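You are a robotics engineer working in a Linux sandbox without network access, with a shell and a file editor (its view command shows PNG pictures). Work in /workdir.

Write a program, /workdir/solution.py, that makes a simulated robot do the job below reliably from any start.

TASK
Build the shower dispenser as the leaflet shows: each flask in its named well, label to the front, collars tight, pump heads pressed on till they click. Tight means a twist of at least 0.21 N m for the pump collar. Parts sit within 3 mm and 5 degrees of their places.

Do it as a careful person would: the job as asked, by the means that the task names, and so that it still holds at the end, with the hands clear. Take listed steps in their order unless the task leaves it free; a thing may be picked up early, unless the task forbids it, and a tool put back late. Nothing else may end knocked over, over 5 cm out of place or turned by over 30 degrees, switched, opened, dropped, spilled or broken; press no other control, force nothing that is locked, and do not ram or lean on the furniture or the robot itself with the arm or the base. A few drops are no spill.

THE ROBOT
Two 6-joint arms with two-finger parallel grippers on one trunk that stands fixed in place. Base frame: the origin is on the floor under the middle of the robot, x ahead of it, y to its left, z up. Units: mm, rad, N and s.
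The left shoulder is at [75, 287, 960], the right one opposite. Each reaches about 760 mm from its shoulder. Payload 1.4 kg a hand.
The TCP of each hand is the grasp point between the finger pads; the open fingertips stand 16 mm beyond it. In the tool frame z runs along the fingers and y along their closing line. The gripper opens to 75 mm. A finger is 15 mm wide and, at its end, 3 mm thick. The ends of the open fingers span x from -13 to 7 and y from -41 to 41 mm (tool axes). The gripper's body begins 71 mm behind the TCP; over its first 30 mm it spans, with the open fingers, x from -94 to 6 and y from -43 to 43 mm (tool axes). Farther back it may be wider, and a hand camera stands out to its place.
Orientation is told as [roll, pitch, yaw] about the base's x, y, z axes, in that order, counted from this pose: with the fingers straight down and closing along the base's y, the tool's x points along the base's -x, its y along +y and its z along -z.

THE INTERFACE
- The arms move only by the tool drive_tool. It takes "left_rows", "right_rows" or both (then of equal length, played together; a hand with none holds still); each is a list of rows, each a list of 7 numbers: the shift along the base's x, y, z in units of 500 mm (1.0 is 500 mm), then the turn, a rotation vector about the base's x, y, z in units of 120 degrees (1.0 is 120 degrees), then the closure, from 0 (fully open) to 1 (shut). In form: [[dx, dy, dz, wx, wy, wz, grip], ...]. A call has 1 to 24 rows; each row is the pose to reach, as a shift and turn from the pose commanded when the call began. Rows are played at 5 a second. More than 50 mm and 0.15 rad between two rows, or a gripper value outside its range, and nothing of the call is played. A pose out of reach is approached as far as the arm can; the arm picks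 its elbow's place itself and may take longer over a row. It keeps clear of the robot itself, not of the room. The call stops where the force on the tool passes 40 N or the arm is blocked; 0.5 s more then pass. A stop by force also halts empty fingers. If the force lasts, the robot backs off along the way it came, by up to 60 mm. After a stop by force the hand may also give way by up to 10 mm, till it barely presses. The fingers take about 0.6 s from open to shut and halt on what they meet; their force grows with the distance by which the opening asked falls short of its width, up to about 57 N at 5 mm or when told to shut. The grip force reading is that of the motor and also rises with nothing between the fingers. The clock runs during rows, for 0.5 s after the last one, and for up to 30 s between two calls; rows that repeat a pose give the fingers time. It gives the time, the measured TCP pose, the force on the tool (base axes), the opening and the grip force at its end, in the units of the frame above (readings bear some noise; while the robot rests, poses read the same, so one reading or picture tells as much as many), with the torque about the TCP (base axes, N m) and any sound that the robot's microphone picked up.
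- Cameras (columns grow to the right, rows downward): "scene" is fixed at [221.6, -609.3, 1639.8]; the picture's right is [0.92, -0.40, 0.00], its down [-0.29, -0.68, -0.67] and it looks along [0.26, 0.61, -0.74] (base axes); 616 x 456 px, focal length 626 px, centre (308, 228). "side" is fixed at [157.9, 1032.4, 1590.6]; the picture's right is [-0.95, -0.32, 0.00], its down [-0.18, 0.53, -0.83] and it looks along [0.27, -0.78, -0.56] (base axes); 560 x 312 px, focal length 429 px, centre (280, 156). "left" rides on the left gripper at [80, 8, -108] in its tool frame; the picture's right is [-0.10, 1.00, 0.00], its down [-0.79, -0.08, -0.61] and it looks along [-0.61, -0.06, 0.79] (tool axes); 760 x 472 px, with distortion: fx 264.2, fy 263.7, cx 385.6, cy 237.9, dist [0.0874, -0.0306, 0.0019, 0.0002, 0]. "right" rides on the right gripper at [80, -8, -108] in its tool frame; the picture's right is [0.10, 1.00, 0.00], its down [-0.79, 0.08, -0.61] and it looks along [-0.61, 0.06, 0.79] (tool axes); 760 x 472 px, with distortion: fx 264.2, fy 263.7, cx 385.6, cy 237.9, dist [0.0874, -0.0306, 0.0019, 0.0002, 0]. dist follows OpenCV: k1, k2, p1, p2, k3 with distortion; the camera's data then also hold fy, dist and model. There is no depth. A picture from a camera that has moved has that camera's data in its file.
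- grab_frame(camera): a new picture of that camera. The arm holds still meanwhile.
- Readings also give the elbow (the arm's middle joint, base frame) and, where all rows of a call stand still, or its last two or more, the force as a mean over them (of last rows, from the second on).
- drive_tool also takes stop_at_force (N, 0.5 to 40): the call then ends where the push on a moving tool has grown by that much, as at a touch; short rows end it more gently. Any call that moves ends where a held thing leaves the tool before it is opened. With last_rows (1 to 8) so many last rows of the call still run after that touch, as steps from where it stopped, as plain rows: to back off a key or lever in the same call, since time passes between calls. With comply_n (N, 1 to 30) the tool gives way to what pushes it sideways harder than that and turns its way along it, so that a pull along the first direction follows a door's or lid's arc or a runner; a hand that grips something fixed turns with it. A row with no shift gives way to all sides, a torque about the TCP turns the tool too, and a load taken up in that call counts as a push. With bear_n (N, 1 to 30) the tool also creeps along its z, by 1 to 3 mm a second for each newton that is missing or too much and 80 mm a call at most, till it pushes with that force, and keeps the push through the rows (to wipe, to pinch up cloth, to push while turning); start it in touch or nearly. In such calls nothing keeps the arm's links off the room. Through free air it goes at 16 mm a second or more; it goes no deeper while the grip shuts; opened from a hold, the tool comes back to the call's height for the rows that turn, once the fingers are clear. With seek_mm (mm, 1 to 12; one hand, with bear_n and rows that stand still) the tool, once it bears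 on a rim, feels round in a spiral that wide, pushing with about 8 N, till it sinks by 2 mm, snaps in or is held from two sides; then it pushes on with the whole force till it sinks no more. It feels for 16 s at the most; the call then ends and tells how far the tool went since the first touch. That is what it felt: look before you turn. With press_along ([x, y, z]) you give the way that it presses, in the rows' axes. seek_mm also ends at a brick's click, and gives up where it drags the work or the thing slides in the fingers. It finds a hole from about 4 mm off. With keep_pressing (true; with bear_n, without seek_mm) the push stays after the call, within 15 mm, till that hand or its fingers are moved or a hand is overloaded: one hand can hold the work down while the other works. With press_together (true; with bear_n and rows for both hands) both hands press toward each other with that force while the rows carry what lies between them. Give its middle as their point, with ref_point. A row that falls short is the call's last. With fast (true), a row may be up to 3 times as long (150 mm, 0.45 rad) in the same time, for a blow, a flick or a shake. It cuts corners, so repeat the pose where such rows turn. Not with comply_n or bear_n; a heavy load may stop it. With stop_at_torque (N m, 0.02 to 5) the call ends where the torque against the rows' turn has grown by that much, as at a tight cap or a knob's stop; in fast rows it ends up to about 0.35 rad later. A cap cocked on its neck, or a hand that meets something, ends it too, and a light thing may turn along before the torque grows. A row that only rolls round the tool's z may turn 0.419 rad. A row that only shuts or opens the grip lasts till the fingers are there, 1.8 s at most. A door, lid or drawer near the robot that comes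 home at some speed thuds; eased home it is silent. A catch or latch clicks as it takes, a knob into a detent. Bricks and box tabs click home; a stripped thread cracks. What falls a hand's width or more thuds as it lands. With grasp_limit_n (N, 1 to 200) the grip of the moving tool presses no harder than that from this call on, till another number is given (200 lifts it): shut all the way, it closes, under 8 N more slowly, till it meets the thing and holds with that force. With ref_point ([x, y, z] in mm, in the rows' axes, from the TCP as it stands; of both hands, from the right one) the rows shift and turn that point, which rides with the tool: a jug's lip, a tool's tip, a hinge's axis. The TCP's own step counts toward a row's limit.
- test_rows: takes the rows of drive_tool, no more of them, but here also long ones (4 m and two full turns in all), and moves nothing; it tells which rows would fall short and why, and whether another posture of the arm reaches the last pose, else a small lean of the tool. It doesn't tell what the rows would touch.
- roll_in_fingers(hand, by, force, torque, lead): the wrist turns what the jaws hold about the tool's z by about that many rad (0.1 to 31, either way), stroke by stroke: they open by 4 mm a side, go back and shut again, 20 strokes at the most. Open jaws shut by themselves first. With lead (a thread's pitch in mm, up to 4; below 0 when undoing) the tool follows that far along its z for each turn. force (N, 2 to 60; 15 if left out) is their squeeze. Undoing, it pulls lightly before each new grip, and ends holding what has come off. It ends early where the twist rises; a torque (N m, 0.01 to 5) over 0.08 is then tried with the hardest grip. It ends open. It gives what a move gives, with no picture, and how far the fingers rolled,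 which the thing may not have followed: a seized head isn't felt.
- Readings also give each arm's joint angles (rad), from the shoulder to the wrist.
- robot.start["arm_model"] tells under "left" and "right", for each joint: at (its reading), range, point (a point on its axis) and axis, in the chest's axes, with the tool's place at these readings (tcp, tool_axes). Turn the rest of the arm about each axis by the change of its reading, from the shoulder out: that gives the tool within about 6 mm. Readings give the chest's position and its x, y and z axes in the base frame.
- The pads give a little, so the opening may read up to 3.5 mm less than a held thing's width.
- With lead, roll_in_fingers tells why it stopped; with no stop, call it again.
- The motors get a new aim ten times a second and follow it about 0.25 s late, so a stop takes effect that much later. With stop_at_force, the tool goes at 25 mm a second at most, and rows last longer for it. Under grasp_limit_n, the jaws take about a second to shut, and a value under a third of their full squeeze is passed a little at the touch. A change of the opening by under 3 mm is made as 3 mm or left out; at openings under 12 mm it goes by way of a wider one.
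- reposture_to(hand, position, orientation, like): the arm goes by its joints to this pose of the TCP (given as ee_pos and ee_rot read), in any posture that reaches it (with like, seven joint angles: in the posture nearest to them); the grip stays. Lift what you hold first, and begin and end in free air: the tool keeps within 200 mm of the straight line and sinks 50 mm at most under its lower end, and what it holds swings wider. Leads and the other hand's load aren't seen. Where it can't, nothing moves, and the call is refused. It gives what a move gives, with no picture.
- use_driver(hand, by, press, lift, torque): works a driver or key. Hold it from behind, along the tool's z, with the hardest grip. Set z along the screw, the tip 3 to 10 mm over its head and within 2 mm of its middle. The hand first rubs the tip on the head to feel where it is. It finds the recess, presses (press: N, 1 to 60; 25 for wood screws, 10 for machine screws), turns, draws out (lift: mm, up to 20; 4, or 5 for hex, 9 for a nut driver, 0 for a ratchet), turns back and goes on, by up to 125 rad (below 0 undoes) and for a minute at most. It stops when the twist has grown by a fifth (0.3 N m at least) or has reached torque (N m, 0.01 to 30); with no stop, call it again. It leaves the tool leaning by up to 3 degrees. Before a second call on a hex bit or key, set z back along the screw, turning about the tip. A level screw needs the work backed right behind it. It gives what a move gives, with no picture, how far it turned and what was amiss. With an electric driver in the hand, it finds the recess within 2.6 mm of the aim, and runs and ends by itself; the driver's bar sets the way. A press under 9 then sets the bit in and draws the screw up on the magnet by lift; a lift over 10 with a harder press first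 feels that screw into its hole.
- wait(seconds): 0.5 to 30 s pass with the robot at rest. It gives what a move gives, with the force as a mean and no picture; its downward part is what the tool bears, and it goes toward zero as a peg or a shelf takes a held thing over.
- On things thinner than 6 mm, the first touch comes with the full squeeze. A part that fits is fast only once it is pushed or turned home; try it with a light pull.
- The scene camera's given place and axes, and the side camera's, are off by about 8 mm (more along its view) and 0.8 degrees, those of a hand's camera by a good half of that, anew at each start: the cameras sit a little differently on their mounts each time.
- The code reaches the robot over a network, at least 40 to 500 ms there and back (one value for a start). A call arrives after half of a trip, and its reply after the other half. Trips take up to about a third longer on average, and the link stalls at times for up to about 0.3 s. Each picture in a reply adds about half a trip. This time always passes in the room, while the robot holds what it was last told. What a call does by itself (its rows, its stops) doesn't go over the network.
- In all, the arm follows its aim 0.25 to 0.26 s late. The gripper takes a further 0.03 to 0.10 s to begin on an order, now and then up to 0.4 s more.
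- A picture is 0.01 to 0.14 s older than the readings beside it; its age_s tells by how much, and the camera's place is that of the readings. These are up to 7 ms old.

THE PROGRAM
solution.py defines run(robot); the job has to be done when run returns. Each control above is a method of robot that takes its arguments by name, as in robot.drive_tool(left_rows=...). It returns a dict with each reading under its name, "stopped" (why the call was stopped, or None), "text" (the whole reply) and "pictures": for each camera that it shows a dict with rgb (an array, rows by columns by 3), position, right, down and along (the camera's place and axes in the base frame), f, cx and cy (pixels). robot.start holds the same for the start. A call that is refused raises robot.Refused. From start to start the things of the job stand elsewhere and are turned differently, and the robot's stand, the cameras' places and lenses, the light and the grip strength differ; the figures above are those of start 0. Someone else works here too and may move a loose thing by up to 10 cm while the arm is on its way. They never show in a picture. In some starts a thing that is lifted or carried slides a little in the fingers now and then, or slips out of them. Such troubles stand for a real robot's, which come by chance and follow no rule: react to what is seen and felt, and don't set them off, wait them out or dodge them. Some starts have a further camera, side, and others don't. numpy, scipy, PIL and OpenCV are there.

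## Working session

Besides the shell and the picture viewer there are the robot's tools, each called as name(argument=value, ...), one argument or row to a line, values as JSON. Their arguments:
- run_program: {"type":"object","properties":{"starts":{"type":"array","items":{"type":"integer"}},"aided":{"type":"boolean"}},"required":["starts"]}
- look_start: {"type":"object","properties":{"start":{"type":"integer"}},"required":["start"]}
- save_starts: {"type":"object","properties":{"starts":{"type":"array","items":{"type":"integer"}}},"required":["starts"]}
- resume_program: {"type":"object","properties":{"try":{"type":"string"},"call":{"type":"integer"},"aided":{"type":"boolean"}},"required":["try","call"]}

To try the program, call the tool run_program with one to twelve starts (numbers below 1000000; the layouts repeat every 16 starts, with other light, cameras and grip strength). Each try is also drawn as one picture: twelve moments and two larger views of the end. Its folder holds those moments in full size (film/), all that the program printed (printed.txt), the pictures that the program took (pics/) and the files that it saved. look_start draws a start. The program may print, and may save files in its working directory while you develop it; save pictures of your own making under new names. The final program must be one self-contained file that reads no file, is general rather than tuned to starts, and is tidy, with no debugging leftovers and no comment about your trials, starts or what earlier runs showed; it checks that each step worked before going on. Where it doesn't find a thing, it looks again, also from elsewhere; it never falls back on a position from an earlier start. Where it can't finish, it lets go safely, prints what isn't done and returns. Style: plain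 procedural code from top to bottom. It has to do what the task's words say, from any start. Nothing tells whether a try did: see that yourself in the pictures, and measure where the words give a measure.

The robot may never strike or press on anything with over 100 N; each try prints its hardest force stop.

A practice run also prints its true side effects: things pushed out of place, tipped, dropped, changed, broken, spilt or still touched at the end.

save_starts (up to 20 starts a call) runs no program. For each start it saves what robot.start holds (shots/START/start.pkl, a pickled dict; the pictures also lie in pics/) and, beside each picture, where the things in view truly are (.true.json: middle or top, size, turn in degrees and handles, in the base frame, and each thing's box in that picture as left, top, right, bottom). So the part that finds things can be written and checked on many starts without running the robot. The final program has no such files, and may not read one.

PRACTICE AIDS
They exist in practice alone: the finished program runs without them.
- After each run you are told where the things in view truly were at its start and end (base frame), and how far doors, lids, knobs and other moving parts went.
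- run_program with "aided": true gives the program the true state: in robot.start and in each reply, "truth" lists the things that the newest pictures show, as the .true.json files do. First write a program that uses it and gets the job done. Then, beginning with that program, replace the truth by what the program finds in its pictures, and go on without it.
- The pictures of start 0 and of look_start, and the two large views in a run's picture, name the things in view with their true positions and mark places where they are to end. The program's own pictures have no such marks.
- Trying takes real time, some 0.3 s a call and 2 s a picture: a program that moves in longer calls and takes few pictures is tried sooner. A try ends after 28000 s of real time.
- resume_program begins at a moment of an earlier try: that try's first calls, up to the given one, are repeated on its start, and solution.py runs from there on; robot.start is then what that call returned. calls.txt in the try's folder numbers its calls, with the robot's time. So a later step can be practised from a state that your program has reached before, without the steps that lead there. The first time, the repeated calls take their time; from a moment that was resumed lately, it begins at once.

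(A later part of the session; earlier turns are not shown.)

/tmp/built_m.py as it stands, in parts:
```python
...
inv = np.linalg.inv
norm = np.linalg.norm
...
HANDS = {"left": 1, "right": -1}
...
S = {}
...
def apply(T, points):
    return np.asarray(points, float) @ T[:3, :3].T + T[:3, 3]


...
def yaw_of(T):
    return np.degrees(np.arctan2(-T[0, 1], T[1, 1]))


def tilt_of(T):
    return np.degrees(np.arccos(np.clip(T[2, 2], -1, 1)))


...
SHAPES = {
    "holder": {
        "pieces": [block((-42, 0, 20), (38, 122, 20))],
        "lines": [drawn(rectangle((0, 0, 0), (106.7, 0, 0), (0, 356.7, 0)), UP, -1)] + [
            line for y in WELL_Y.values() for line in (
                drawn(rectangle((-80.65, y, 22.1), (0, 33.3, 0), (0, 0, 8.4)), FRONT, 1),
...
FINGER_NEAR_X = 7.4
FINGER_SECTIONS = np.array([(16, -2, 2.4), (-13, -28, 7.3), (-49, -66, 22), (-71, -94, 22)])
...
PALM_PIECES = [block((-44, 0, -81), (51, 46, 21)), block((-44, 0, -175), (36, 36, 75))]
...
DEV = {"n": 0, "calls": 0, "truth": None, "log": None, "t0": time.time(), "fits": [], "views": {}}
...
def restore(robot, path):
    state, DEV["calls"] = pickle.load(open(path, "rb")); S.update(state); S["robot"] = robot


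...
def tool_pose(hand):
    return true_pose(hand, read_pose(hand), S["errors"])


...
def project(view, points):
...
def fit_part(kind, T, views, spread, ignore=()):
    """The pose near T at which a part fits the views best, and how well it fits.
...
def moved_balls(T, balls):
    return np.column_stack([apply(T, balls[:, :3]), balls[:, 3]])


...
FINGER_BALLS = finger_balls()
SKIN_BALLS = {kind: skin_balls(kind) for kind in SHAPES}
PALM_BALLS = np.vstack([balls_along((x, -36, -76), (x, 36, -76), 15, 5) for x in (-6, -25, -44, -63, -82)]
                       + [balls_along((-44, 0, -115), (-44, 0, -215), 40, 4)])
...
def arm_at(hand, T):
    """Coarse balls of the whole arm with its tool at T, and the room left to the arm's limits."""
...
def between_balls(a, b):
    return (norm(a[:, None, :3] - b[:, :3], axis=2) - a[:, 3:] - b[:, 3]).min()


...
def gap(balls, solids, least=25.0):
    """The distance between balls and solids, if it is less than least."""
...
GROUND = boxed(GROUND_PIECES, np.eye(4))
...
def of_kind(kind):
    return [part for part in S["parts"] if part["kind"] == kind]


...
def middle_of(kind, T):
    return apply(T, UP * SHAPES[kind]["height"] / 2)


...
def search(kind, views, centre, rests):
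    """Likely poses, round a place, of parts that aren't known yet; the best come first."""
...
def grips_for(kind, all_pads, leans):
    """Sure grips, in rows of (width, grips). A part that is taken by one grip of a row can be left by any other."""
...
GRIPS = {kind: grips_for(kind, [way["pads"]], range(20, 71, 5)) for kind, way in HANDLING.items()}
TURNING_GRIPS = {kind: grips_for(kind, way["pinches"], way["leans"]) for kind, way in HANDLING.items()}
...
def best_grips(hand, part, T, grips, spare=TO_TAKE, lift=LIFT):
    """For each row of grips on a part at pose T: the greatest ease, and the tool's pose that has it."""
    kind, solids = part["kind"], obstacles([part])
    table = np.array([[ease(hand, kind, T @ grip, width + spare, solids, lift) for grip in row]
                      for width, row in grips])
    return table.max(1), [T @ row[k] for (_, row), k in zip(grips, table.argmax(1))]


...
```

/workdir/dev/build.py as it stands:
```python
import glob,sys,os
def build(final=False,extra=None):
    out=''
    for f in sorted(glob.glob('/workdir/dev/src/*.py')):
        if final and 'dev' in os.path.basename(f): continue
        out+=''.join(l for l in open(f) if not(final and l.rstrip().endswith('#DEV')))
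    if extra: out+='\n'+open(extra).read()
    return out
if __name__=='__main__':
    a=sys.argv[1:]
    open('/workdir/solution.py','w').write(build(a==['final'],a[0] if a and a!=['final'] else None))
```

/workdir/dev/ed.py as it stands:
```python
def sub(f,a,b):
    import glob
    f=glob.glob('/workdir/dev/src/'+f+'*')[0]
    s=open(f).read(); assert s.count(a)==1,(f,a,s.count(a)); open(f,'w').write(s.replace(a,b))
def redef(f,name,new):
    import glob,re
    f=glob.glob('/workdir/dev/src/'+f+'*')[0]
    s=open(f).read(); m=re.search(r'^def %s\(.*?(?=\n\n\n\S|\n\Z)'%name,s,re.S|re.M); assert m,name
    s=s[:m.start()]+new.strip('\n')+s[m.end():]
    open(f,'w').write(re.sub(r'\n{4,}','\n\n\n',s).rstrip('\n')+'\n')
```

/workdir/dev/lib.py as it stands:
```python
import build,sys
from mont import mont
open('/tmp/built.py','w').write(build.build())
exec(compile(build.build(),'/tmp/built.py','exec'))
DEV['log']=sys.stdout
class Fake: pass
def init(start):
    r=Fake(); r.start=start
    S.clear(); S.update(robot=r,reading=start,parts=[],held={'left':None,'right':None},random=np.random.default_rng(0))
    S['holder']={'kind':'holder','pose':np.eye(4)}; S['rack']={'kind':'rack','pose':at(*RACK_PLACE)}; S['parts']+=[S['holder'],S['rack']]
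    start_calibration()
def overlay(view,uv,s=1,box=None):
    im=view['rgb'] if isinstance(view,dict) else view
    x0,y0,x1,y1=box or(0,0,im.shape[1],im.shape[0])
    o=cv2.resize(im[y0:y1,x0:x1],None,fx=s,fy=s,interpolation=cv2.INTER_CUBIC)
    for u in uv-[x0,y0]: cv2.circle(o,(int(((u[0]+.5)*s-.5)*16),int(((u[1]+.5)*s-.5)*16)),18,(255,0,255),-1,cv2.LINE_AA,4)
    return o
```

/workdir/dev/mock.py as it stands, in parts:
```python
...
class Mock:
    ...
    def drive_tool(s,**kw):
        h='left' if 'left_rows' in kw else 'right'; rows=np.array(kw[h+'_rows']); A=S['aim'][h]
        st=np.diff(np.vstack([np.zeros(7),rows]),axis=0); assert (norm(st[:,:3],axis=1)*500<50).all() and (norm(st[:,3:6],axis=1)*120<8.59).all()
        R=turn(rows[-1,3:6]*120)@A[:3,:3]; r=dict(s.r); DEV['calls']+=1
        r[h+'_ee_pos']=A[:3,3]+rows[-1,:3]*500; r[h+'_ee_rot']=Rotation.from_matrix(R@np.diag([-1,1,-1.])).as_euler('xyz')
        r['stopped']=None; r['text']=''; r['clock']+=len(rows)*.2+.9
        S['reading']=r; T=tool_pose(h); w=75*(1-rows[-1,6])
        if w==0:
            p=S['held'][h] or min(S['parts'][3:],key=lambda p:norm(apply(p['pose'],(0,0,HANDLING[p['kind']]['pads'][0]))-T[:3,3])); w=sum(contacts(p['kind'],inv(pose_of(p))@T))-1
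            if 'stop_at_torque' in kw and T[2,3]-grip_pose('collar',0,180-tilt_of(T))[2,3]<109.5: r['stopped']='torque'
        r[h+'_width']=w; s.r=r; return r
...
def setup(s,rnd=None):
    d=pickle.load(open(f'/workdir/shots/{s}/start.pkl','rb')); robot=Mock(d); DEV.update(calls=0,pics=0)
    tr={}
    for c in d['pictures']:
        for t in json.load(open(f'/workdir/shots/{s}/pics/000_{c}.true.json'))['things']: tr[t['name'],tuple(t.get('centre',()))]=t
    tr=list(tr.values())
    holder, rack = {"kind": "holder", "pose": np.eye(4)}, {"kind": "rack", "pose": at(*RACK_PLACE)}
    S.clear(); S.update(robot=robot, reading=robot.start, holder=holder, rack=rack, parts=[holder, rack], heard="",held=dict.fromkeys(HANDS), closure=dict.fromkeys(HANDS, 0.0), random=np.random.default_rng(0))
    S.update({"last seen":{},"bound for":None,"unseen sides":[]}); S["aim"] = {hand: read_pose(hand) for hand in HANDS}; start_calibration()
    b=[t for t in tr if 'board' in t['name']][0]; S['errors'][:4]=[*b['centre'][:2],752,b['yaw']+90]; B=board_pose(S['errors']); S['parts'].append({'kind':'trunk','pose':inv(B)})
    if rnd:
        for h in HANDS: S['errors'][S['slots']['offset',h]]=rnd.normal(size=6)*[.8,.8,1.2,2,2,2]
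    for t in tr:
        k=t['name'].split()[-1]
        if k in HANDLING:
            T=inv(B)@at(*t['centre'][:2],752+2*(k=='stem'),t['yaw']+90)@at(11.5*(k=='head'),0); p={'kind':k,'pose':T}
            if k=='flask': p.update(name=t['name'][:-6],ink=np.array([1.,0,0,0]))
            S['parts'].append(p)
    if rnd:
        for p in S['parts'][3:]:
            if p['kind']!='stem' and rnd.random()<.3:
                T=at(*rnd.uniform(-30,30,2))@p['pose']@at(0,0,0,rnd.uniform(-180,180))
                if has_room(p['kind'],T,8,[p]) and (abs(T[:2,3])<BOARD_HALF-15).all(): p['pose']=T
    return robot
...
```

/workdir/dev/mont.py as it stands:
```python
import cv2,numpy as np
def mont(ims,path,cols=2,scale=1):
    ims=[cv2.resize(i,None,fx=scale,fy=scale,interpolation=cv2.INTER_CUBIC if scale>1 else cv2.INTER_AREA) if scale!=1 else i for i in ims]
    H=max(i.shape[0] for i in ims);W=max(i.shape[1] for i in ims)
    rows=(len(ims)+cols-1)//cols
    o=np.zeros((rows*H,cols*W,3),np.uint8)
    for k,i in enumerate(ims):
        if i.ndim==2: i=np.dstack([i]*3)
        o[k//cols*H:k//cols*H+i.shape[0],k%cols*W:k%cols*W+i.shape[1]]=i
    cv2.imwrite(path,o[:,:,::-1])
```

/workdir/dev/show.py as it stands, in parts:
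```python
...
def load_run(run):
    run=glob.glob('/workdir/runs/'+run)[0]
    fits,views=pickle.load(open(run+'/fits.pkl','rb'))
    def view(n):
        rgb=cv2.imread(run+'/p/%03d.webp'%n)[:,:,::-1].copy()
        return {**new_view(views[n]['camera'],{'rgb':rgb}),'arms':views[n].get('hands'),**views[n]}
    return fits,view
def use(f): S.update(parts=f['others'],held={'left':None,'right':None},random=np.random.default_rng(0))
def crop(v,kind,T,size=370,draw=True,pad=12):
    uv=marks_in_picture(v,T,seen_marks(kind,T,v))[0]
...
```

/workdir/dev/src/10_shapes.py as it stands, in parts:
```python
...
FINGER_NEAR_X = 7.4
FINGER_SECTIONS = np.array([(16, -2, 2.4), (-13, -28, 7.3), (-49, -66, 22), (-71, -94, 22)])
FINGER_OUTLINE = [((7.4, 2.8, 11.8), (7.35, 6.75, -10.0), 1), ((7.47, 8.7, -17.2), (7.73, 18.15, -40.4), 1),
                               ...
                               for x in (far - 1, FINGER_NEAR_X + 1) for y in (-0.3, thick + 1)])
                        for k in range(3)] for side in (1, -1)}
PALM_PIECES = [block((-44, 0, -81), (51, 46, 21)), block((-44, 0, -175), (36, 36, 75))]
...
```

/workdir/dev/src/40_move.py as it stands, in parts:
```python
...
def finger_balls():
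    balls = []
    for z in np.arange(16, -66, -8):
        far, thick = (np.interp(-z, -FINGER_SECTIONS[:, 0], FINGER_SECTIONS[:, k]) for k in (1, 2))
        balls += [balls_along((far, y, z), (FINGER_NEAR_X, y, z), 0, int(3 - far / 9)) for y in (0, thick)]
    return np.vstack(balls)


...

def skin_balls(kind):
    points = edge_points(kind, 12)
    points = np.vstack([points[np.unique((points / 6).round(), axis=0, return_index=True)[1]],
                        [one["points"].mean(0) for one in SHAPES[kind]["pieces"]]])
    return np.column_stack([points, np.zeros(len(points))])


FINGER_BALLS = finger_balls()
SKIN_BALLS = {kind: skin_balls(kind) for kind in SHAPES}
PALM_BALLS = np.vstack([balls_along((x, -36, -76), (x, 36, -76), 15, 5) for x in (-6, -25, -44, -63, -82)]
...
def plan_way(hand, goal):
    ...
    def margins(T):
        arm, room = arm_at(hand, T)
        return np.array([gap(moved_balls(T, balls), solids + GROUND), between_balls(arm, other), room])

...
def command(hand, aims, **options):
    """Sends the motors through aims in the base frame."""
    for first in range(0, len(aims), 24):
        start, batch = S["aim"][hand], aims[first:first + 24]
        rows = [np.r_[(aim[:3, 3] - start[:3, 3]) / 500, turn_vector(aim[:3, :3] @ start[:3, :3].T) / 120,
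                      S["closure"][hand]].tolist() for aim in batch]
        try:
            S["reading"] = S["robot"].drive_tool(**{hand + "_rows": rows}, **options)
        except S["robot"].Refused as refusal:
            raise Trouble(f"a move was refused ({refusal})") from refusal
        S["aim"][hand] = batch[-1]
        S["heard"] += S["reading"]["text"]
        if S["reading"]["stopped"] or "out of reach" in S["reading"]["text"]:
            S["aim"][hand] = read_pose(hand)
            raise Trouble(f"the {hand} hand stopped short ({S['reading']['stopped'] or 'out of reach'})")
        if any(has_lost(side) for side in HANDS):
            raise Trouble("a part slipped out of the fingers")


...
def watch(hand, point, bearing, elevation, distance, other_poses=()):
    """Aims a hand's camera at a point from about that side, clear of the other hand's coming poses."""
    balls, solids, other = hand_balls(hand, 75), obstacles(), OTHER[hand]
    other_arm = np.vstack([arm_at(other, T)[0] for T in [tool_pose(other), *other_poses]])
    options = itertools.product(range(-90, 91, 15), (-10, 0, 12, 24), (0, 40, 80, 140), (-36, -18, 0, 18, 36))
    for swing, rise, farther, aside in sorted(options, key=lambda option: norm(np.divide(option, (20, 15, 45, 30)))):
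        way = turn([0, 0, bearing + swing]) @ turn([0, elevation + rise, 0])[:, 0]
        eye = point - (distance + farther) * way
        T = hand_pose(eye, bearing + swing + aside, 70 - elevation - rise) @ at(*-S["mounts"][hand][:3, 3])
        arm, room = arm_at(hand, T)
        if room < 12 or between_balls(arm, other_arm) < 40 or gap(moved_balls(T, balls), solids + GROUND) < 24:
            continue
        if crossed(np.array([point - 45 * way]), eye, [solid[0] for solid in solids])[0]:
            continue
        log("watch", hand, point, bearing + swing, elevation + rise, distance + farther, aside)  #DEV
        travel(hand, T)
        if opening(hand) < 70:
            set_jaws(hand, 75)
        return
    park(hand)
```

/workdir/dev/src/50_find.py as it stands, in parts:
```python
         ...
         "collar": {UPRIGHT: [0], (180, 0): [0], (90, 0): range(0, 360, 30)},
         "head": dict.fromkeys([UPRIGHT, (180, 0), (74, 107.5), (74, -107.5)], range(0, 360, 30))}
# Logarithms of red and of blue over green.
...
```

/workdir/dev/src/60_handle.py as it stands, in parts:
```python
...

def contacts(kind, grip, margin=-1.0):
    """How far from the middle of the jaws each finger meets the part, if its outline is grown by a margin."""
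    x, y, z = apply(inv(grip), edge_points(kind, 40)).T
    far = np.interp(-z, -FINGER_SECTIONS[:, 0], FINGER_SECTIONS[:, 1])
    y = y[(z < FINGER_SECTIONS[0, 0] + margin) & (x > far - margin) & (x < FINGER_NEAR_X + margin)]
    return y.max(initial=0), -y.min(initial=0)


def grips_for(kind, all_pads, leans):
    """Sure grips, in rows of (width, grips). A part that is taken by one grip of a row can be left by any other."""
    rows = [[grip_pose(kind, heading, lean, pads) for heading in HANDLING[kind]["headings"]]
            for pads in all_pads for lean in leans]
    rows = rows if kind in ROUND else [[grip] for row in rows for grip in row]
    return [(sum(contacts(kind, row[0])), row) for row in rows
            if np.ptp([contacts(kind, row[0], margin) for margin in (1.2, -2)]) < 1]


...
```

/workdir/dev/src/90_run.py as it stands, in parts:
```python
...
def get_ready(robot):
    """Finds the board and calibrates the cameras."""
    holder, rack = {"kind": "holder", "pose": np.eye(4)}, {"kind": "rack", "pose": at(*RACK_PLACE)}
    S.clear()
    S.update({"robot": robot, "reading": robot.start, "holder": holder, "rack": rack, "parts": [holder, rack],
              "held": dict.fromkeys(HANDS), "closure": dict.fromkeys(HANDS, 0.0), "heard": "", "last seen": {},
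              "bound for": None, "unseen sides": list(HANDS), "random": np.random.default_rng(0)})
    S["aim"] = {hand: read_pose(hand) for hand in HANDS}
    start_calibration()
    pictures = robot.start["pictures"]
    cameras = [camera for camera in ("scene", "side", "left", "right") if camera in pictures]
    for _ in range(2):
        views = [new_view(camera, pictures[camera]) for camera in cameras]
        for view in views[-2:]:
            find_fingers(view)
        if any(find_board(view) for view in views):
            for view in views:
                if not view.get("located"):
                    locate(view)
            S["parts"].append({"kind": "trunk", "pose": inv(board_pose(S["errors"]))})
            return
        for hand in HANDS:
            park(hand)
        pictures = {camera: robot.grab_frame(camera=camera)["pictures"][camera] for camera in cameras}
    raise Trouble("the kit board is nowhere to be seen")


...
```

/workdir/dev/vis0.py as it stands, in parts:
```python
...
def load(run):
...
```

```bash
cd /workdir/dev; X=' cal | ink |stage|neck|watch|CHECKP|grip (left|right)|STOCK|rack|w 7[45]'; ./seg 017_start5 293 300 "$X|head" | cut -c1-170; ./seg 017_start5 308 332 "$X|head" | cut -c1-170 | grep -E "TAKE|w [0-3]|search";  echo; ./seg 017_start11 173 183 "$X|head|collar" | cut -c1-260;  ./seg 017_start11 284 288 "$X|head" | cut -c1-190
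```

```text
[294] search collar [(-9,-153,11,0,180,0.52),(-9,-153,11,0,0,0.49),(68,-318,20,-119,98,0.29),(68,-319,21,62,80,0.29),(69,-324,21,112,81,0.26),(2,-320,16,132,82,0.26)]
[294] fit#73 collar [94,95,96,97,98] dx [-0 0 -0 0 -0 -0] -> [-9.4 -152.9 22 0 -0 0] 0.52
[294] TURN right collar 2 0 179.97 to [-85 -258 22] -0 180.0
[294] TAKE collar right 90 25
[296] r 1 [-8.9 -175.8 67.1] 89.8 25.2 lag [-0.7 0.7 0.1 -0.1] F [0.3,-0.3,0.5] Tz 0.02 w 51.7 0 
[297] fit#74 collar [99] dx [-0.7 -1.8 0 -0 -0 -0] -> [-8.7 -154.6 22 0 -0 0] 0.4
[298] r 4 [-8.2 -159.9 29.3] 90.1 25.1 lag [-0.2 0.8 0.6 -0] F [-2,-0.7,0.1] Tz -0.01 w 51.7 0 
[299] fit#75 collar [100] dx [-3.2 -0.9 0 0 -0 0] -> [-5.5 -155.6 22 0 -0 0] 0.19
[300] r 5 [-9.1 -182.7 72] 89.8 24.8 lag [-1.5 0.4 -2.5 -0.3] F [0.2,0.6,-1] Tz -0.01 w 51.7 0 
[300] TROUBLE the collar is not between the fingers
[310] search collar [(-9,-153,11,0,180,0.46),(79,-319,15,70,78,0.26),(1,-317,16,-114,100,0.25),(66,-326,22,118,85,0.25),(79,-319,15,-111,102,0.25),(-68,-317,17,59,81,0.25
[310] TAKE collar right 90 25
[326] search collar [(-10,-153,11,0,180,0.47),(-9,-153,11,0,0,0.45),(-66,-317,16,58,81,0.27),(2,-317,16,66,80,0.26),(2,-317,16,-115,100,0.26),(68,-317,19,-118,100,0.25)]
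[326] TAKE collar right 90 25

[174] fit#47 stem [56,57,58,59,60] dx [-1.1 1.6 0 -0 -0 0] -> [-79.3 -188.4 2 -0.1 0 0] 0.16
[174] fit#48 stem [56,57,58,59,60] dx [0.7 0 -0 -0 0 0] -> [-9.2 -190 2.1 -0 -0 0] 0.16
[174] fit#49 stem [56,57,58,59,60] dx [0.1 -0.1 0 0 0 0] -> [58.6 -190.1 2.2 -0 -0 0] 0.13
[182] search stem [(-49,-148,9,170,84,0.67),(110,-71,1,89,91,0.36),(108,-88,4,91,87,0.33),(106,10,7,93,84,0.33),(111,-88,1,87,92,0.33),(111,-75,1,88,91,0.33)]
[182] fit#50 stem [61,62,63,64,65] dx [-0 0 -0 0 0 0.1] -> [13.8 -159.5 2.7 -56.2 9.9 170.1] 0.66
[182] TURN right stem 1 170.09 84.32 to [-18.15 -404.84 -9.03] -120 84.4
[182] TAKE stem right -10 54
[183] TROUBLE the right hand stopped short (out of reach)
[285] fit#81 collar [98,99,100,101,102] dx [-0 0 0 0 -0 0] -> [-9.5 -255.2 0.1 -0.2 -0 0] 0.65
[285] search collar [(44,-126,11,0,180,0.52),(44,-126,11,0,0,0.48),(41,-125,10,-63,100,0.33),(70,-324,20,111,77,0.31),(71,-318,19,-133,98,0.31),(69,-319,19,69,81,0.29)]
[285] fit#83 collar [98,99,100,101,102] dx [0 -0 -0 0 -0 -0] -> [44.2 -126.2 22 0 -0 0] 0.52
[285] TURN right collar 1 0 179.99 to [-50 -471 4.92] 90 90.0
[285] TAKE collar right 90 50
[287] r 1 [44.4 -172.1 49.2] 90.3 49.7 lag [1.3 -0 -0.2 -0.2] F [1.9,0,-0.4] Tz 0.02 w 51.9 0 
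[288] fit#84 collar [103] dx [0 0 0 0 0 0] -> [44.2 -126.2 22 0 -0 0] 0.0
[288] TROUBLE the collar is no longer its place
```

```bash
cd /workdir/dev; cat > /tmp/t.py <<'E'
import sys; sys.path.insert(0,'/workdir/dev')
from show import *
rec=pickle.load(open('/workdir/runs/017_start11/rec.pkl','rb'))
for i in (183,204,208): print([l[:400] for l in rec[i][2]['text'].split('\n') if not l.startswith(('left_','chest','clock','right_w','right_ft','right_gr'))],len(rec[i][1]['right_rows']))
fits,view=load_run('017_start3'); f=fits[95]; use(f)
ims=[cv2.resize(view(132)['rgb'][:,:,::-1],(616,456)),crop(view(138),'head',f['T'],pad=60,size=456)]
cv2.imwrite('/workdir/v/a.png',np.hstack(ims))
E
python /tmp/t.py; ./seg 017_start11 180 184 | grep -E "\] r" | cut -c1-120
```

```text
['right_ee_pos: [411.1, -53.2, 814.3]', 'right_ee_rot: [-0.077, -0.942, -0.11]', 'right_joint angles: [0.838, 0.51, 0.0, 2.11, -0.089, 2.346, 0.73]', 'right_elbow: [160.0, -189.0, 1190.2]', 'right hand out of reach, approached as far as the arm can: row 15 (row 15: the arm would meet the other arm; short by 12.0 mm and 0.105 rad)', "right joints allow a turn about the tool's z of: [1.222, 0.0]"] 15
['right_ee_pos: [406.8, -52.1, 803.4]', 'right_ee_rot: [-0.061, -0.978, -0.227]', 'right_joint angles: [0.871, 0.571, 0.0, 2.066, -0.019, 2.44, 0.881]', 'right_elbow: [165.1, -176.0, 1181.9]', 'right hand out of reach, approached as far as the arm can: row 1 (row 1: the arm would meet the other arm; short by 4.0 mm and 0.0 rad)', "right joints allow a turn about the tool's z of: [1.047, 0.0]"] 4
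['right_ee_pos: [406.8, -52.1, 803.5]', 'right_ee_rot: [-0.061, -0.978, -0.227]', 'right_joint angles: [0.871, 0.571, 0.0, 2.066, -0.019, 2.44, 0.881]', 'right_elbow: [165.1, -176.0, 1181.9]', 'right hand out of reach, approached as far as the arm can: row 1 (row 1: the arm would meet the other arm; short by 31.0 mm and 0.122 rad)', "right joints allow a turn about the tool's z of: [1.047, 0.0]"] 5
[181] r 8 [-27.2 -219.3 180.1] 83.8 25 lag [0.2 -0.3 1.2 -0.1] F [1.6,0.8,-0.2] Tz -0.02 w 74.7 0 
[183] r 15 [-131.3 -135.2 60.9] -3.7 52.7 lag [8.4 -3.7 8.9 5.8] F [-0.7,0.1,0.6] Tz 0 w 74.7 0 ['right hand out of reac
```

View /workdir/v/a.png

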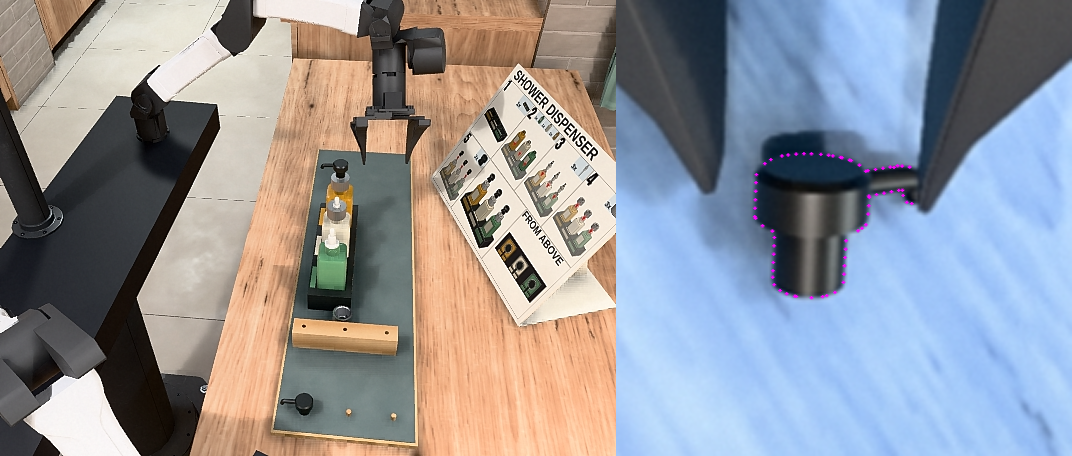

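```bash
cd /workdir/dev; ./seg 017_start3 404 408 'xxx' | grep -E " cal " | cut -c1-150; cat > /tmp/t.py <<'E'
import sys; sys.path.insert(0,'/workdir/dev')
from show import *
rec=pickle.load(open('/workdir/runs/017_start3/rec.pkl','rb'))
for i in range(406,413):
    r=rec[i][2]
    if 'right_ee_rot' in r:
        R=Rotation.from_euler('xyz',r['right_ee_rot']).as_matrix()@np.diag([-1,1,-1.]); print(i,(r['right_wrist_force']@R).round(1),(r['right_ft_torque']@R).round(2),R[2].round(2),[ (t['centre'],t['yaw'],t['tilt']) for t in r.get('truth',[]) if 'head' in t['name'] and t['centre'][2]<760])
fits,view=load_run('017_start3'); f=fits[95]; use(f); v=view(138)
T,m=fit_part('head',f['T'],[v],[4,4,4,4,4,4]); print(middle_of('head',T),middle_of('head',f['T']),m,f['match'],v['pose'][:3,3])
E
python /tmp/t.py
```

```text
[405] cal right pic 137 0 [-0.1 -0.1 0.1 0.1 -0 0.1] 0.43
[405] cal right pic 137 0 [-0.1 -0.1 0.1 0.1 -0 0.1] 0.43
[405] cal right pic 137 1 [0.2 -0.3 -0 0.2 -0 0.3] 0.55
[407] cal right pic 138 0 [0 0 0 0 0 -0] 0.0
[407] cal right pic 138 0 [0 0 0 0 0 -0] 0.0
[407] cal right pic 138 1 [0 0 0 0 0 -0] 0.0
[407] cal right pic 138 0 [0 0 0 0 0 -0] 0.0
406 [ 0.4 -0.1 -0.2] [-0.01  0.04 -0.01] [ 0.47 -0.32 -0.82] [([509.0, -378.0, 749.0], 112.0, 74)]
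408 [-0.4 -3.  -8.2] [-0.56 -0.88  0.13] [ 0.47 -0.32 -0.82] [([509.0, -378.0, 749.0], 112.0, 74)]
409 [  6.1  -1.9 -13.7] [-0.77 -1.42  0.08] [ 0.47 -0.32 -0.82] [([509.0, -378.0, 749.0], 112.0, 74)]
410 [  5.6  -6.2 -18.4] [-1.19 -2.1   0.17] [ 0.47 -0.31 -0.82] [([509.0, -378.0, 749.0], 112.0, 74)]
411 [  7.7  -4.9 -21. ] [-1.25 -2.26  0.15] [ 0.47 -0.31 -0.82] [([509.0, -378.0, 749.0], 112.0, 74)]
412 [-1.5 -0.8  0.7] [-0.04  0.02 -0.02] [ 0.47 -0.32 -0.82] [([509.0, -378.0, 749.0], 112.0, 74)]
[0|4s]   fit#0 head [138] dx [ 0.2  0.4  0.1  0.6  0.  -1. ] -> [ -62.3 -479.7   -1.8   27.6   47.5 -163. ] 0.69
[ -55.35 -467.69    2.28] [ -55.31 -467.77    2.  ] 0.6916849012148123 0.643090374031865 [ -80.17 -432.66  152.8 ]
```

```bash
cd /workdir/dev; cat lib.py | head -40; cat > t_hand.py <<'E'
import sys; sys.path.insert(0,'/workdir/dev')
from show import *
run='017_start3'
fits,view=load_run(run); ims=[]
def tool_from(solids):
    P=PALM_PIECES[0]['planes']; return inv(np.linalg.lstsq(P,solids[0],rcond=None)[0])
for k in [k for k,f in enumerate(fits) if f['held'] and len(f['views'])==2 and f['kind'] in('flask','collar')][::3][:6]:
    f=fits[k]; v=view(f['views'][1]); n=len(v['arms'])//2; sol=v['arms'][:n] if v['camera']=='right' else v['arms'][n:]
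    T=tool_from(sol); w=SHAPES[f['kind']]['width']-1
    fb=FINGER_BALLS+[0,w/2,0,0]; B=moved_balls(T,np.vstack([fb,fb*[1,-1,1,1],PALM_BALLS])); uv=project(v,B[:,:3]); r=B[:,3]*v['f']/norm(B[:,:3]-v['pose'][:3,3],axis=1)
    c=project(v,apply(T,(-30,0,-50))); h=110; x0,y0=np.clip((c-h).astype(int),0,None); sc=2.2
    im=(255*(v['rgb'][y0:y0+2*h,x0:x0+2*h,::-1]/255.)**0.6).astype(np.uint8); im=cv2.resize(im,None,fx=sc,fy=sc)
    for p,rr in zip(uv,r): cv2.circle(im,tuple(((p-(x0,y0)+.5)*sc).astype(int).tolist()),int(rr*sc),(255,0,255) if rr==0 else (0,200,0),1) if rr<30 else 0
    ims.append(im[::-1,::-1].copy())
mont(ims,'/workdir/v/a.png',3)
E
python t_hand.py
```

```text
import build,sys
from mont import mont
open('/tmp/built.py','w').write(build.build())
exec(compile(build.build(),'/tmp/built.py','exec'))
DEV['log']=sys.stdout
class Fake: pass
def init(start):
    r=Fake(); r.start=start
    S.clear(); S.update(robot=r,reading=start,parts=[],held={'left':None,'right':None},random=np.random.default_rng(0))
    S['holder']={'kind':'holder','pose':np.eye(4)}; S['rack']={'kind':'rack','pose':at(*RACK_PLACE)}; S['parts']+=[S['holder'],S['rack']]
    start_calibration()
def overlay(view,uv,s=1,box=None):
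    im=view['rgb'] if isinstance(view,dict) else view
    x0,y0,x1,y1=box or(0,0,im.shape[1],im.shape[0])
    o=cv2.resize(im[y0:y1,x0:x1],None,fx=s,fy=s,interpolation=cv2.INTER_CUBIC)
    for u in uv-[x0,y0]: cv2.circle(o,(int(((u[0]+.5)*s-.5)*16),int(((u[1]+.5)*s-.5)*16)),18,(255,0,255),-1,cv2.LINE_AA,4)
    return o
```

View /workdir/v/a.png

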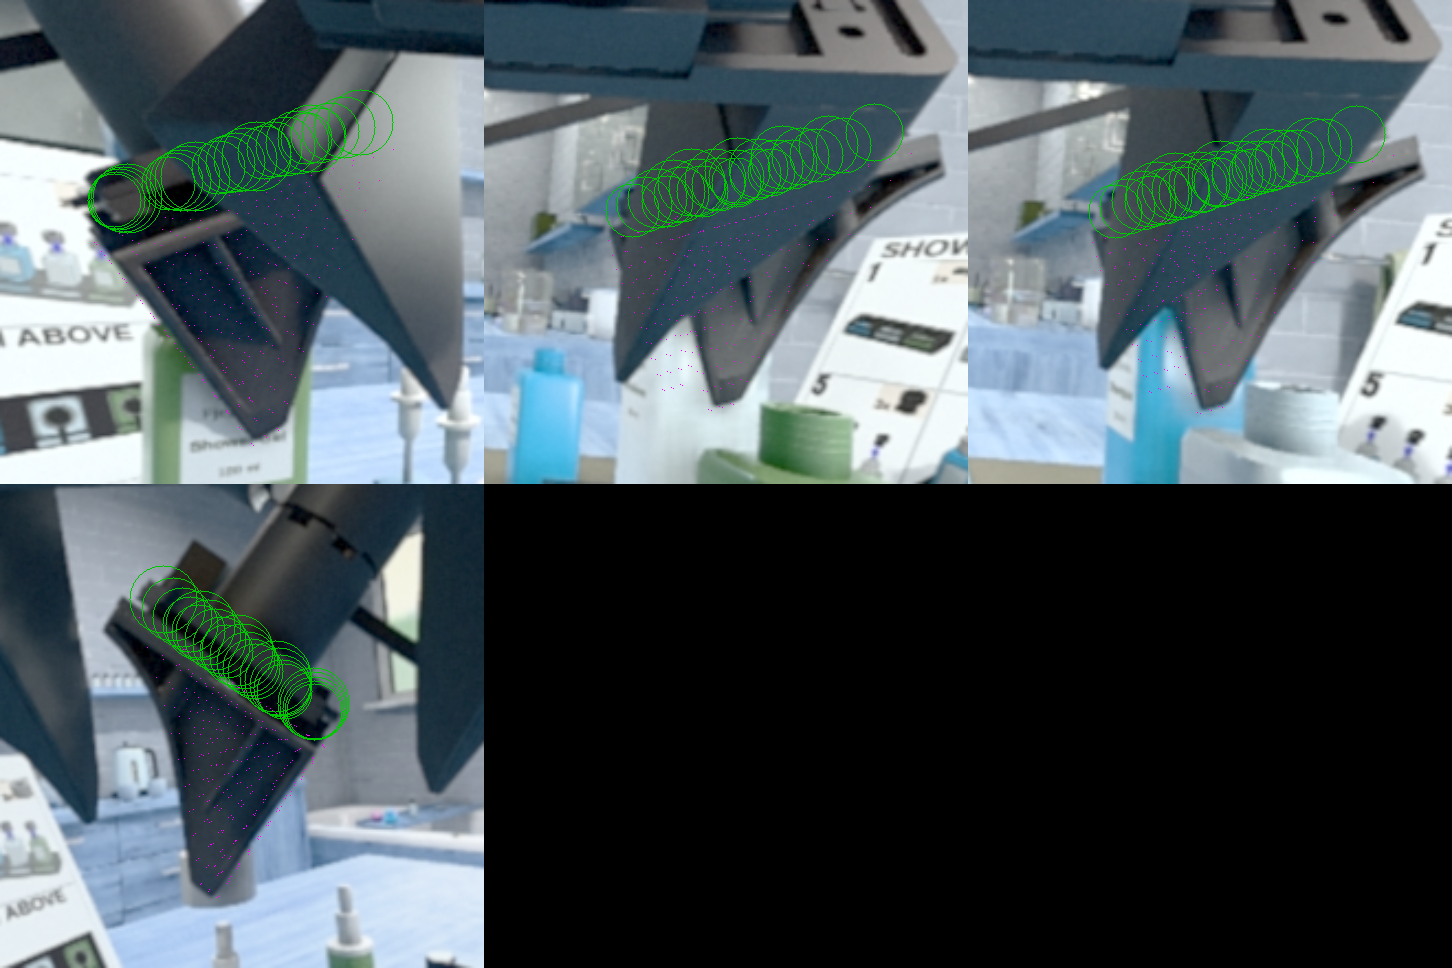

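```bash
cd /workdir/dev; cat > t_hand.py <<'E'
import sys; sys.path.insert(0,'/workdir/dev')
from show import *
ims=[]
def tool_from(solids):
    P=PALM_PIECES[0]['planes']; return inv(np.linalg.lstsq(P,solids[0],rcond=None)[0])
SEC=np.array([(16, -2, 2.4), (-13, -28, 7.3), (-46, -62, 21), (-56,-96,24), (-66, -96, 24)])
for run,kind,j in (('017_start3','flask',3),('017_start3','collar',0),('017_start3','stem',0),('017_start5','collar',5),('017_start5','head',2),('017_start9','stem',4)):
    fits,view=load_run(run)
    k=[k for k,f in enumerate(fits) if f['held'] and len(f['views'])==2 and f['kind']==kind][j]
    f=fits[k]; v=view(f['views'][1]); n=len(v['arms'])//2; sol=v['arms'][:n] if v['camera']=='right' else v['arms'][n:]
    T=tool_from(sol); w=SHAPES[f['kind']]['width']-1
    c=project(v,apply(T,(-45,0,-45))); h=int(85*v['f']/((T[:3,3]-v['pose'][:3,3])@v['pose'][:3,2])); x0,y0=np.clip((c-h).astype(int),0,None); sc=230/h
    im=(255*(v['rgb'][y0:y0+2*h,x0:x0+2*h]/255.)**0.6).astype(np.uint8); im=cv2.resize(im,None,fx=sc,fy=sc)
    for side,col in ((1,(255,0,255)),(-1,(0,255,0))):
        for k in (0,1):
            P=[(x,side*(w/2+t*k),z) for z,x,t in SEC]
            cv2.polylines(im,[((project(v,apply(T,P))-(x0,y0)+.5)*sc).astype(np.int32)],False,col,1)
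    ims.append(im[::-1,::-1].copy())
mont(ims,'/workdir/v/a.png',3)
E
python t_hand.py
```

```text
(no output)
```

View /workdir/v/a.png

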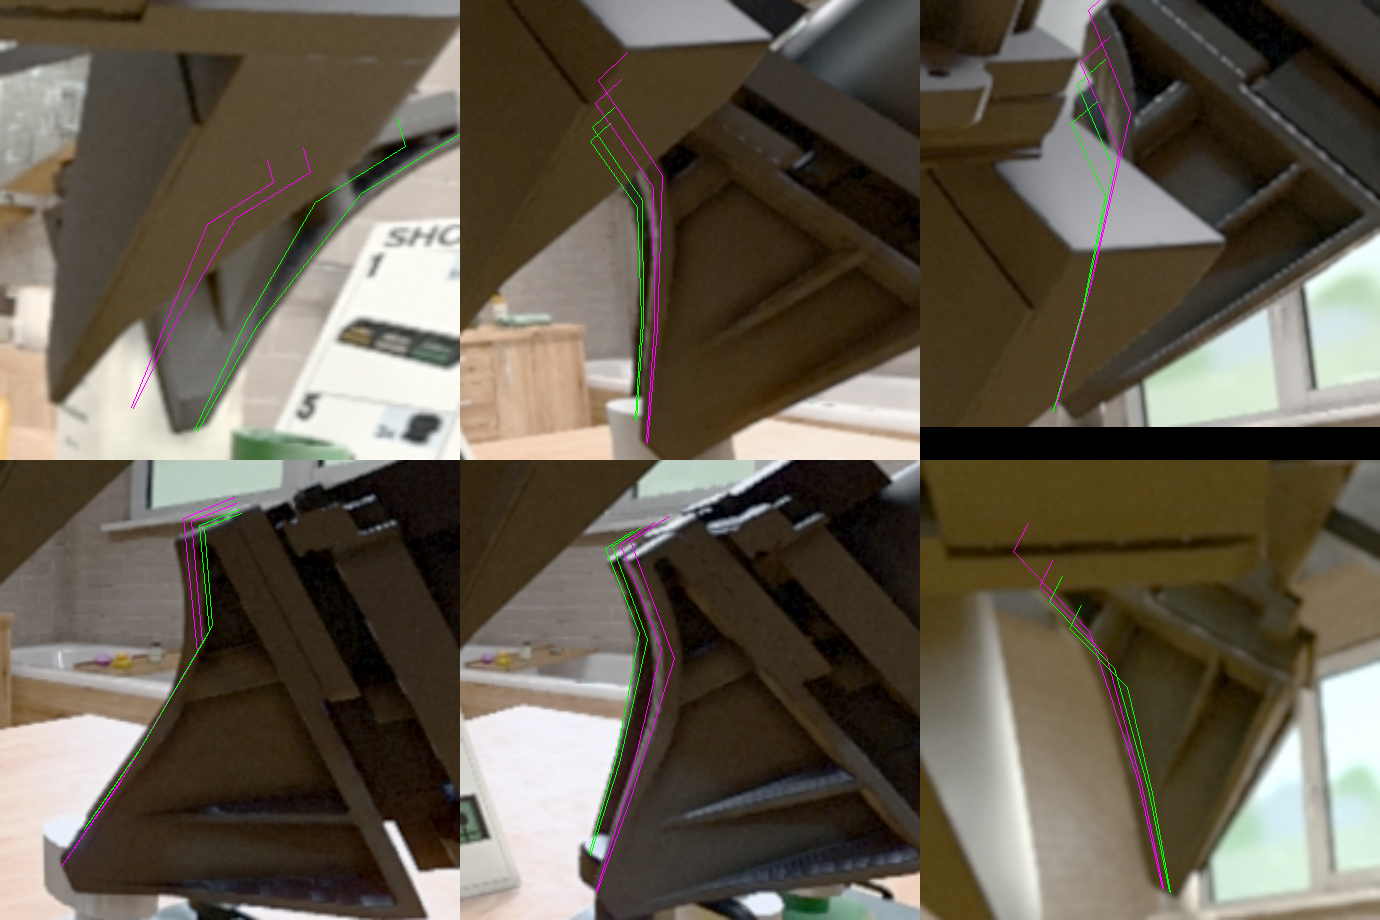

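```bash
cd /workdir/dev; cat > /tmp/t.py <<'E'
import sys; sys.path.insert(0,'/workdir/dev')
from show import *
rec=pickle.load(open('/workdir/runs/017_start11/rec.pkl','rb'))
restore(None,'/workdir/runs/017_start11/cp_183.pkl')
for i in (183,204):
    S['reading']=rec[i][2]; a,b=[arm_at(h,tool_pose(h))[0] for h in HANDS]
    D=norm(a[:, None, :3] - b[:, :3], axis=2) - a[:, 3:] - b[:, 3]; print(D.min(),np.unravel_index(D.argmin(),D.shape),[(tool_pose(h)[:3,3].round(),round(yaw_of(tool_pose(h))),round(180-tilt_of(tool_pose(h)))) for h in HANDS])
out=[]
for d in glob.glob('/workdir/runs/01[57]_*'):
    rec=pickle.load(open(d+'/rec.pkl','rb')); restore(None,sorted(glob.glob(d+'/cp_*'),key=os.path.getmtime)[-1])
    for i,(n,kw,r) in enumerate(rec):
        if n=='drive_tool' and len(list(kw.values())[0])>2:
            S['reading']=r; a,b=[arm_at(h,tool_pose(h))[0] for h in HANDS]; D=norm(a[:, None, :3] - b[:, :3], axis=2) - a[:, 3:] - b[:, 3]
            out.append((round(D.min()),d[-11:],i,*map(int,np.unravel_index(D.argmin(),D.shape)),'reach' in r['text']))
print(sorted(out)[:25]); print([o for o in out if o[-1]])
E
python /tmp/t.py
```

```text
48.86185679551532 (np.int64(18), np.int64(22)) [(array([-174.,    3.,  226.]), -35, 55), (array([-131., -135.,   61.]), -4, 53)]
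48.4558579535078 (np.int64(18), np.int64(22)) [(array([-174.,    3.,  226.]), -35, 55), (array([-136., -134.,   49.]), -10, 54)]
[(23, '/017_start9', 120, 23, 19, False), (33, '015_start41', 202, 20, 21, False), (35, '/017_start7', 111, 20, 21, False), (36, '/017_start1', 112, 20, 21, False), (36, '/017_start4', 139, 20, 21, False), (36, '015_start26', 158, 20, 21, False), (37, '/017_start5', 450, 20, 21, False), (37, '/017_start7', 112, 20, 21, False), (37, '/017_start8', 121, 20, 21, False), (37, '015_start32', 143, 20, 21, False), (37, '015_start38', 122, 21, 21, False), (37, '015_start39', 118, 20, 21, False), (38, '/017_start0', 152, 20, 21, False), (38, '/017_start4', 140, 20, 21, False), (38, '015_start21', 517, 20, 21, False), (38, '015_start26', 159, 20, 21, False), (38, '015_start29', 634, 21, 21, False), (38, '015_start41', 192, 20, 21, False), (38, '015_start41', 203, 20, 21, False), (39, '/017_start0', 201, 20, 21, False), (39, '/017_start1', 104, 20, 21, False), (39, '/017_start1', 186, 20, 21, False), (39, '/017_start1', 231, 20, 21, False), (39, '/017_start8', 409, 20, 21, False), (39, '/017_start9', 164, 20, 21, False)]
[(54, '017_start11', 183, 18, 22, True), (54, '017_start11', 204, 18, 22, True), (54, '017_start11', 208, 18, 22, True), (54, '017_start11', 212, 18, 22, True)]
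```

```bash
cd /workdir/dev; cat > /tmp/e.py <<'E'
import sys,re; sys.path.insert(0,'/workdir/dev')
from ed import *
sub('10','(-49, -66, 22), (-71, -94, 22)]','(-42, -59, 19), (-54, -95, 24), (-71, -95, 24)]')
sub('10','for k in range(3)] for side','for k in range(4)] for side')
sub('40','np.arange(16, -66, -8)','np.arange(16, -66, -7)')
redef('40','edge_points','''
def edge_points(kind):
    edges = np.vstack([one["edges"] for one in SHAPES[kind]["pieces"]])
    return thinned(np.linspace(edges[:, 0], edges[:, 1], 40).reshape(-1, 3), 0.5)
''')
redef('40','skin_balls','''
def skin_balls(kind):
    points = np.vstack([thinned(EDGE_POINTS[kind], 6), [one["points"].mean(0) for one in SHAPES[kind]["pieces"]]])
    return np.column_stack([points, np.zeros(len(points))])
''')
sub('40','def edge_points(kind):','''def thinned(points, spacing):
    return points[np.unique((points / spacing).round(), axis=0, return_index=True)[1]]


def edge_points(kind):''')
sub('40','SKIN_BALLS = {','EDGE_POINTS = {kind: edge_points(kind) for kind in SHAPES}\nSKIN_BALLS = {')
s=open('/workdir/dev/src/30_see.py').read(); open('/workdir/dev/src/30_see.py','w').write(s.replace('thinned','samples'))
redef('60','contacts','''
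def contacts(kind, grip, margin=-1.0):
    """How far from the middle of the jaws each finger meets the part, if its outline is grown by a margin."""
    x, y, z = apply(inv(grip), EDGE_POINTS[kind]).T
    far = np.interp(-z, -FINGER_SECTIONS[:, 0], FINGER_SECTIONS[:, 1])
    y = y[(z < FINGER_SECTIONS[0, 0] + margin) & (x > far - margin) & (x < FINGER_NEAR_X + margin)]
    return y.max(initial=0), -y.min(initial=0)


def is_sure(kind, grip):
    """Whether the pads meet a part evenly and well inside their outline, and the palm stays off it."""
    x, _, z = apply(inv(grip), SKIN_BALLS[kind][:, :3]).T
    return not ((z < -52) & (x < 15)).any() and np.ptp([contacts(kind, grip, margin) for margin in (1.2, -2)]) < 1
''')
sub('60','''for row in rows
            if np.ptp([contacts(kind, row[0], margin) for margin in (1.2, -2)]) < 1]''','''for row in rows if is_sure(kind, row[0])]''')
sub('50','(74, -107.5)]','(74, -107.5), (31, 180)]')
sub('40','''        if S["reading"]["stopped"] or''','''        if "meet the other arm" in S["reading"]["text"]:
            S["berth"] += 30
        if S["reading"]["stopped"] or''')
sub('40','''between_balls(arm, other), room])''','''between_balls(arm, other) - S["berth"], room])''')
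sub('40','''        if room < 12 or between_balls(arm, other_arm) < 40 or gap(moved_balls(T, balls), solids + GROUND) < 24:
            continue
''','''        if room < 12 or between_balls(arm, other_arm) < 40 + S["berth"]:
            continue
        if gap(moved_balls(T, balls), solids + GROUND) < 24:
            continue
''')
sub('90','"bound for": None,','"berth": 0, "bound for": None,')
E
python /tmp/e.py; sed -i 's/S.update({"last seen":{},/S.update({"berth":0,"last seen":{},/' mock.py
cat > t_cramp.py <<'E'
from lib import *
import glob
DEV['log']=open('/dev/null','w')
for k in GRIPS: print(k,len(GRIPS[k]),len(TURNING_GRIPS[k]),len(SKIN_BALLS[k]),len(EDGE_POINTS[k]),end='; ')
print()
CASES=[(0,'collar',312),(1,'head',549),(2,'collar',261),(3,'collar',308),(4,'collar',293),(4,'head',334),(6,'collar',280),(7,'collar',305),(8,'head',535)]
PADS={'collar':[(11,10.5,2.6),(17,12,2.6),(5,12,2.6),(11,14,2.6)],'head':[(20.5,14.2,2.6),(24.5,13.5,2.6),(8,13,2.6),(4,13,2.6)]}
F={k:grips_for(k,PADS[k],range(0,360,5)) for k in PADS}
for s,kind,c in CASES:
    cps=sorted((int(re.search(r'cp_(\d+)',p)[1]),p) for p in glob.glob(f'/workdir/runs/017_start{s}/cp_*'))
    restore(None,[p for n,p in cps if n>=c][0]); S['berth']=0
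    part=max([p for p in of_kind(kind) if p['pose'][2,3]<60 and p['pose'][0,3]<800],key=lambda p:p['pose'][1,3])
    out=[]
    for LEAST_CLEARANCE in (2.5,1.0,-1.0):
        for hand in ('right','left'):
            e,T=best_grips(hand,part,part['pose'],F[kind]); out.append(int((e>-np.inf).sum()))
            if out[-1] and len([o for o in out if o])==1: T=T[e.argmax()]; best=(round(yaw_of(T)),round(float(np.degrees(np.arcsin(-T[2,0])))))
    print(s,kind,middle_of(kind,part['pose']).round(),round(tilt_of(part['pose'])),round(yaw_of(part['pose'])),out,best if any(out) else '',flush=True)
E
OMP_NUM_THREADS=1 python t_cramp.py
```

```text
flask 44 158 456 9424; stem 11 39 113 9608; collar 11 12 139 3566; head 104 754 114 8307; 
0 collar [  -0. -137.   17.] 91 -92 [13, 0, 13, 0, 13, 0] (88, 41)
1 head [  17. -222.   13.] 72 55 [0, 0, 0, 0, 0, 0] 
2 collar [ -14. -155.   11.] 180 0 [1, 0, 1, 0, 1, 0] (90, 25)
3 collar [ -17. -141.   11.] 180 0 [9, 0, 9, 0, 9, 0] (90, 35)
4 collar [  13. -131.   11.] 0 0 [5, 0, 5, 0, 5, 0] (90, 45)
4 head [ -29. -145.   14.] 72 36 [0, 0, 0, 0, 0, 0] 
6 collar [  17. -141.   11.] 180 0 [13, 0, 13, 0, 13, 0] (90, 35)
7 collar [ -14. -141.   11.] 180 0 [10, 0, 10, 0, 10, 0] (-90, 5)
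8 head [ -42. -157.   15.] 0 -13 [0, 0, 0, 0, 0, 0] 
```

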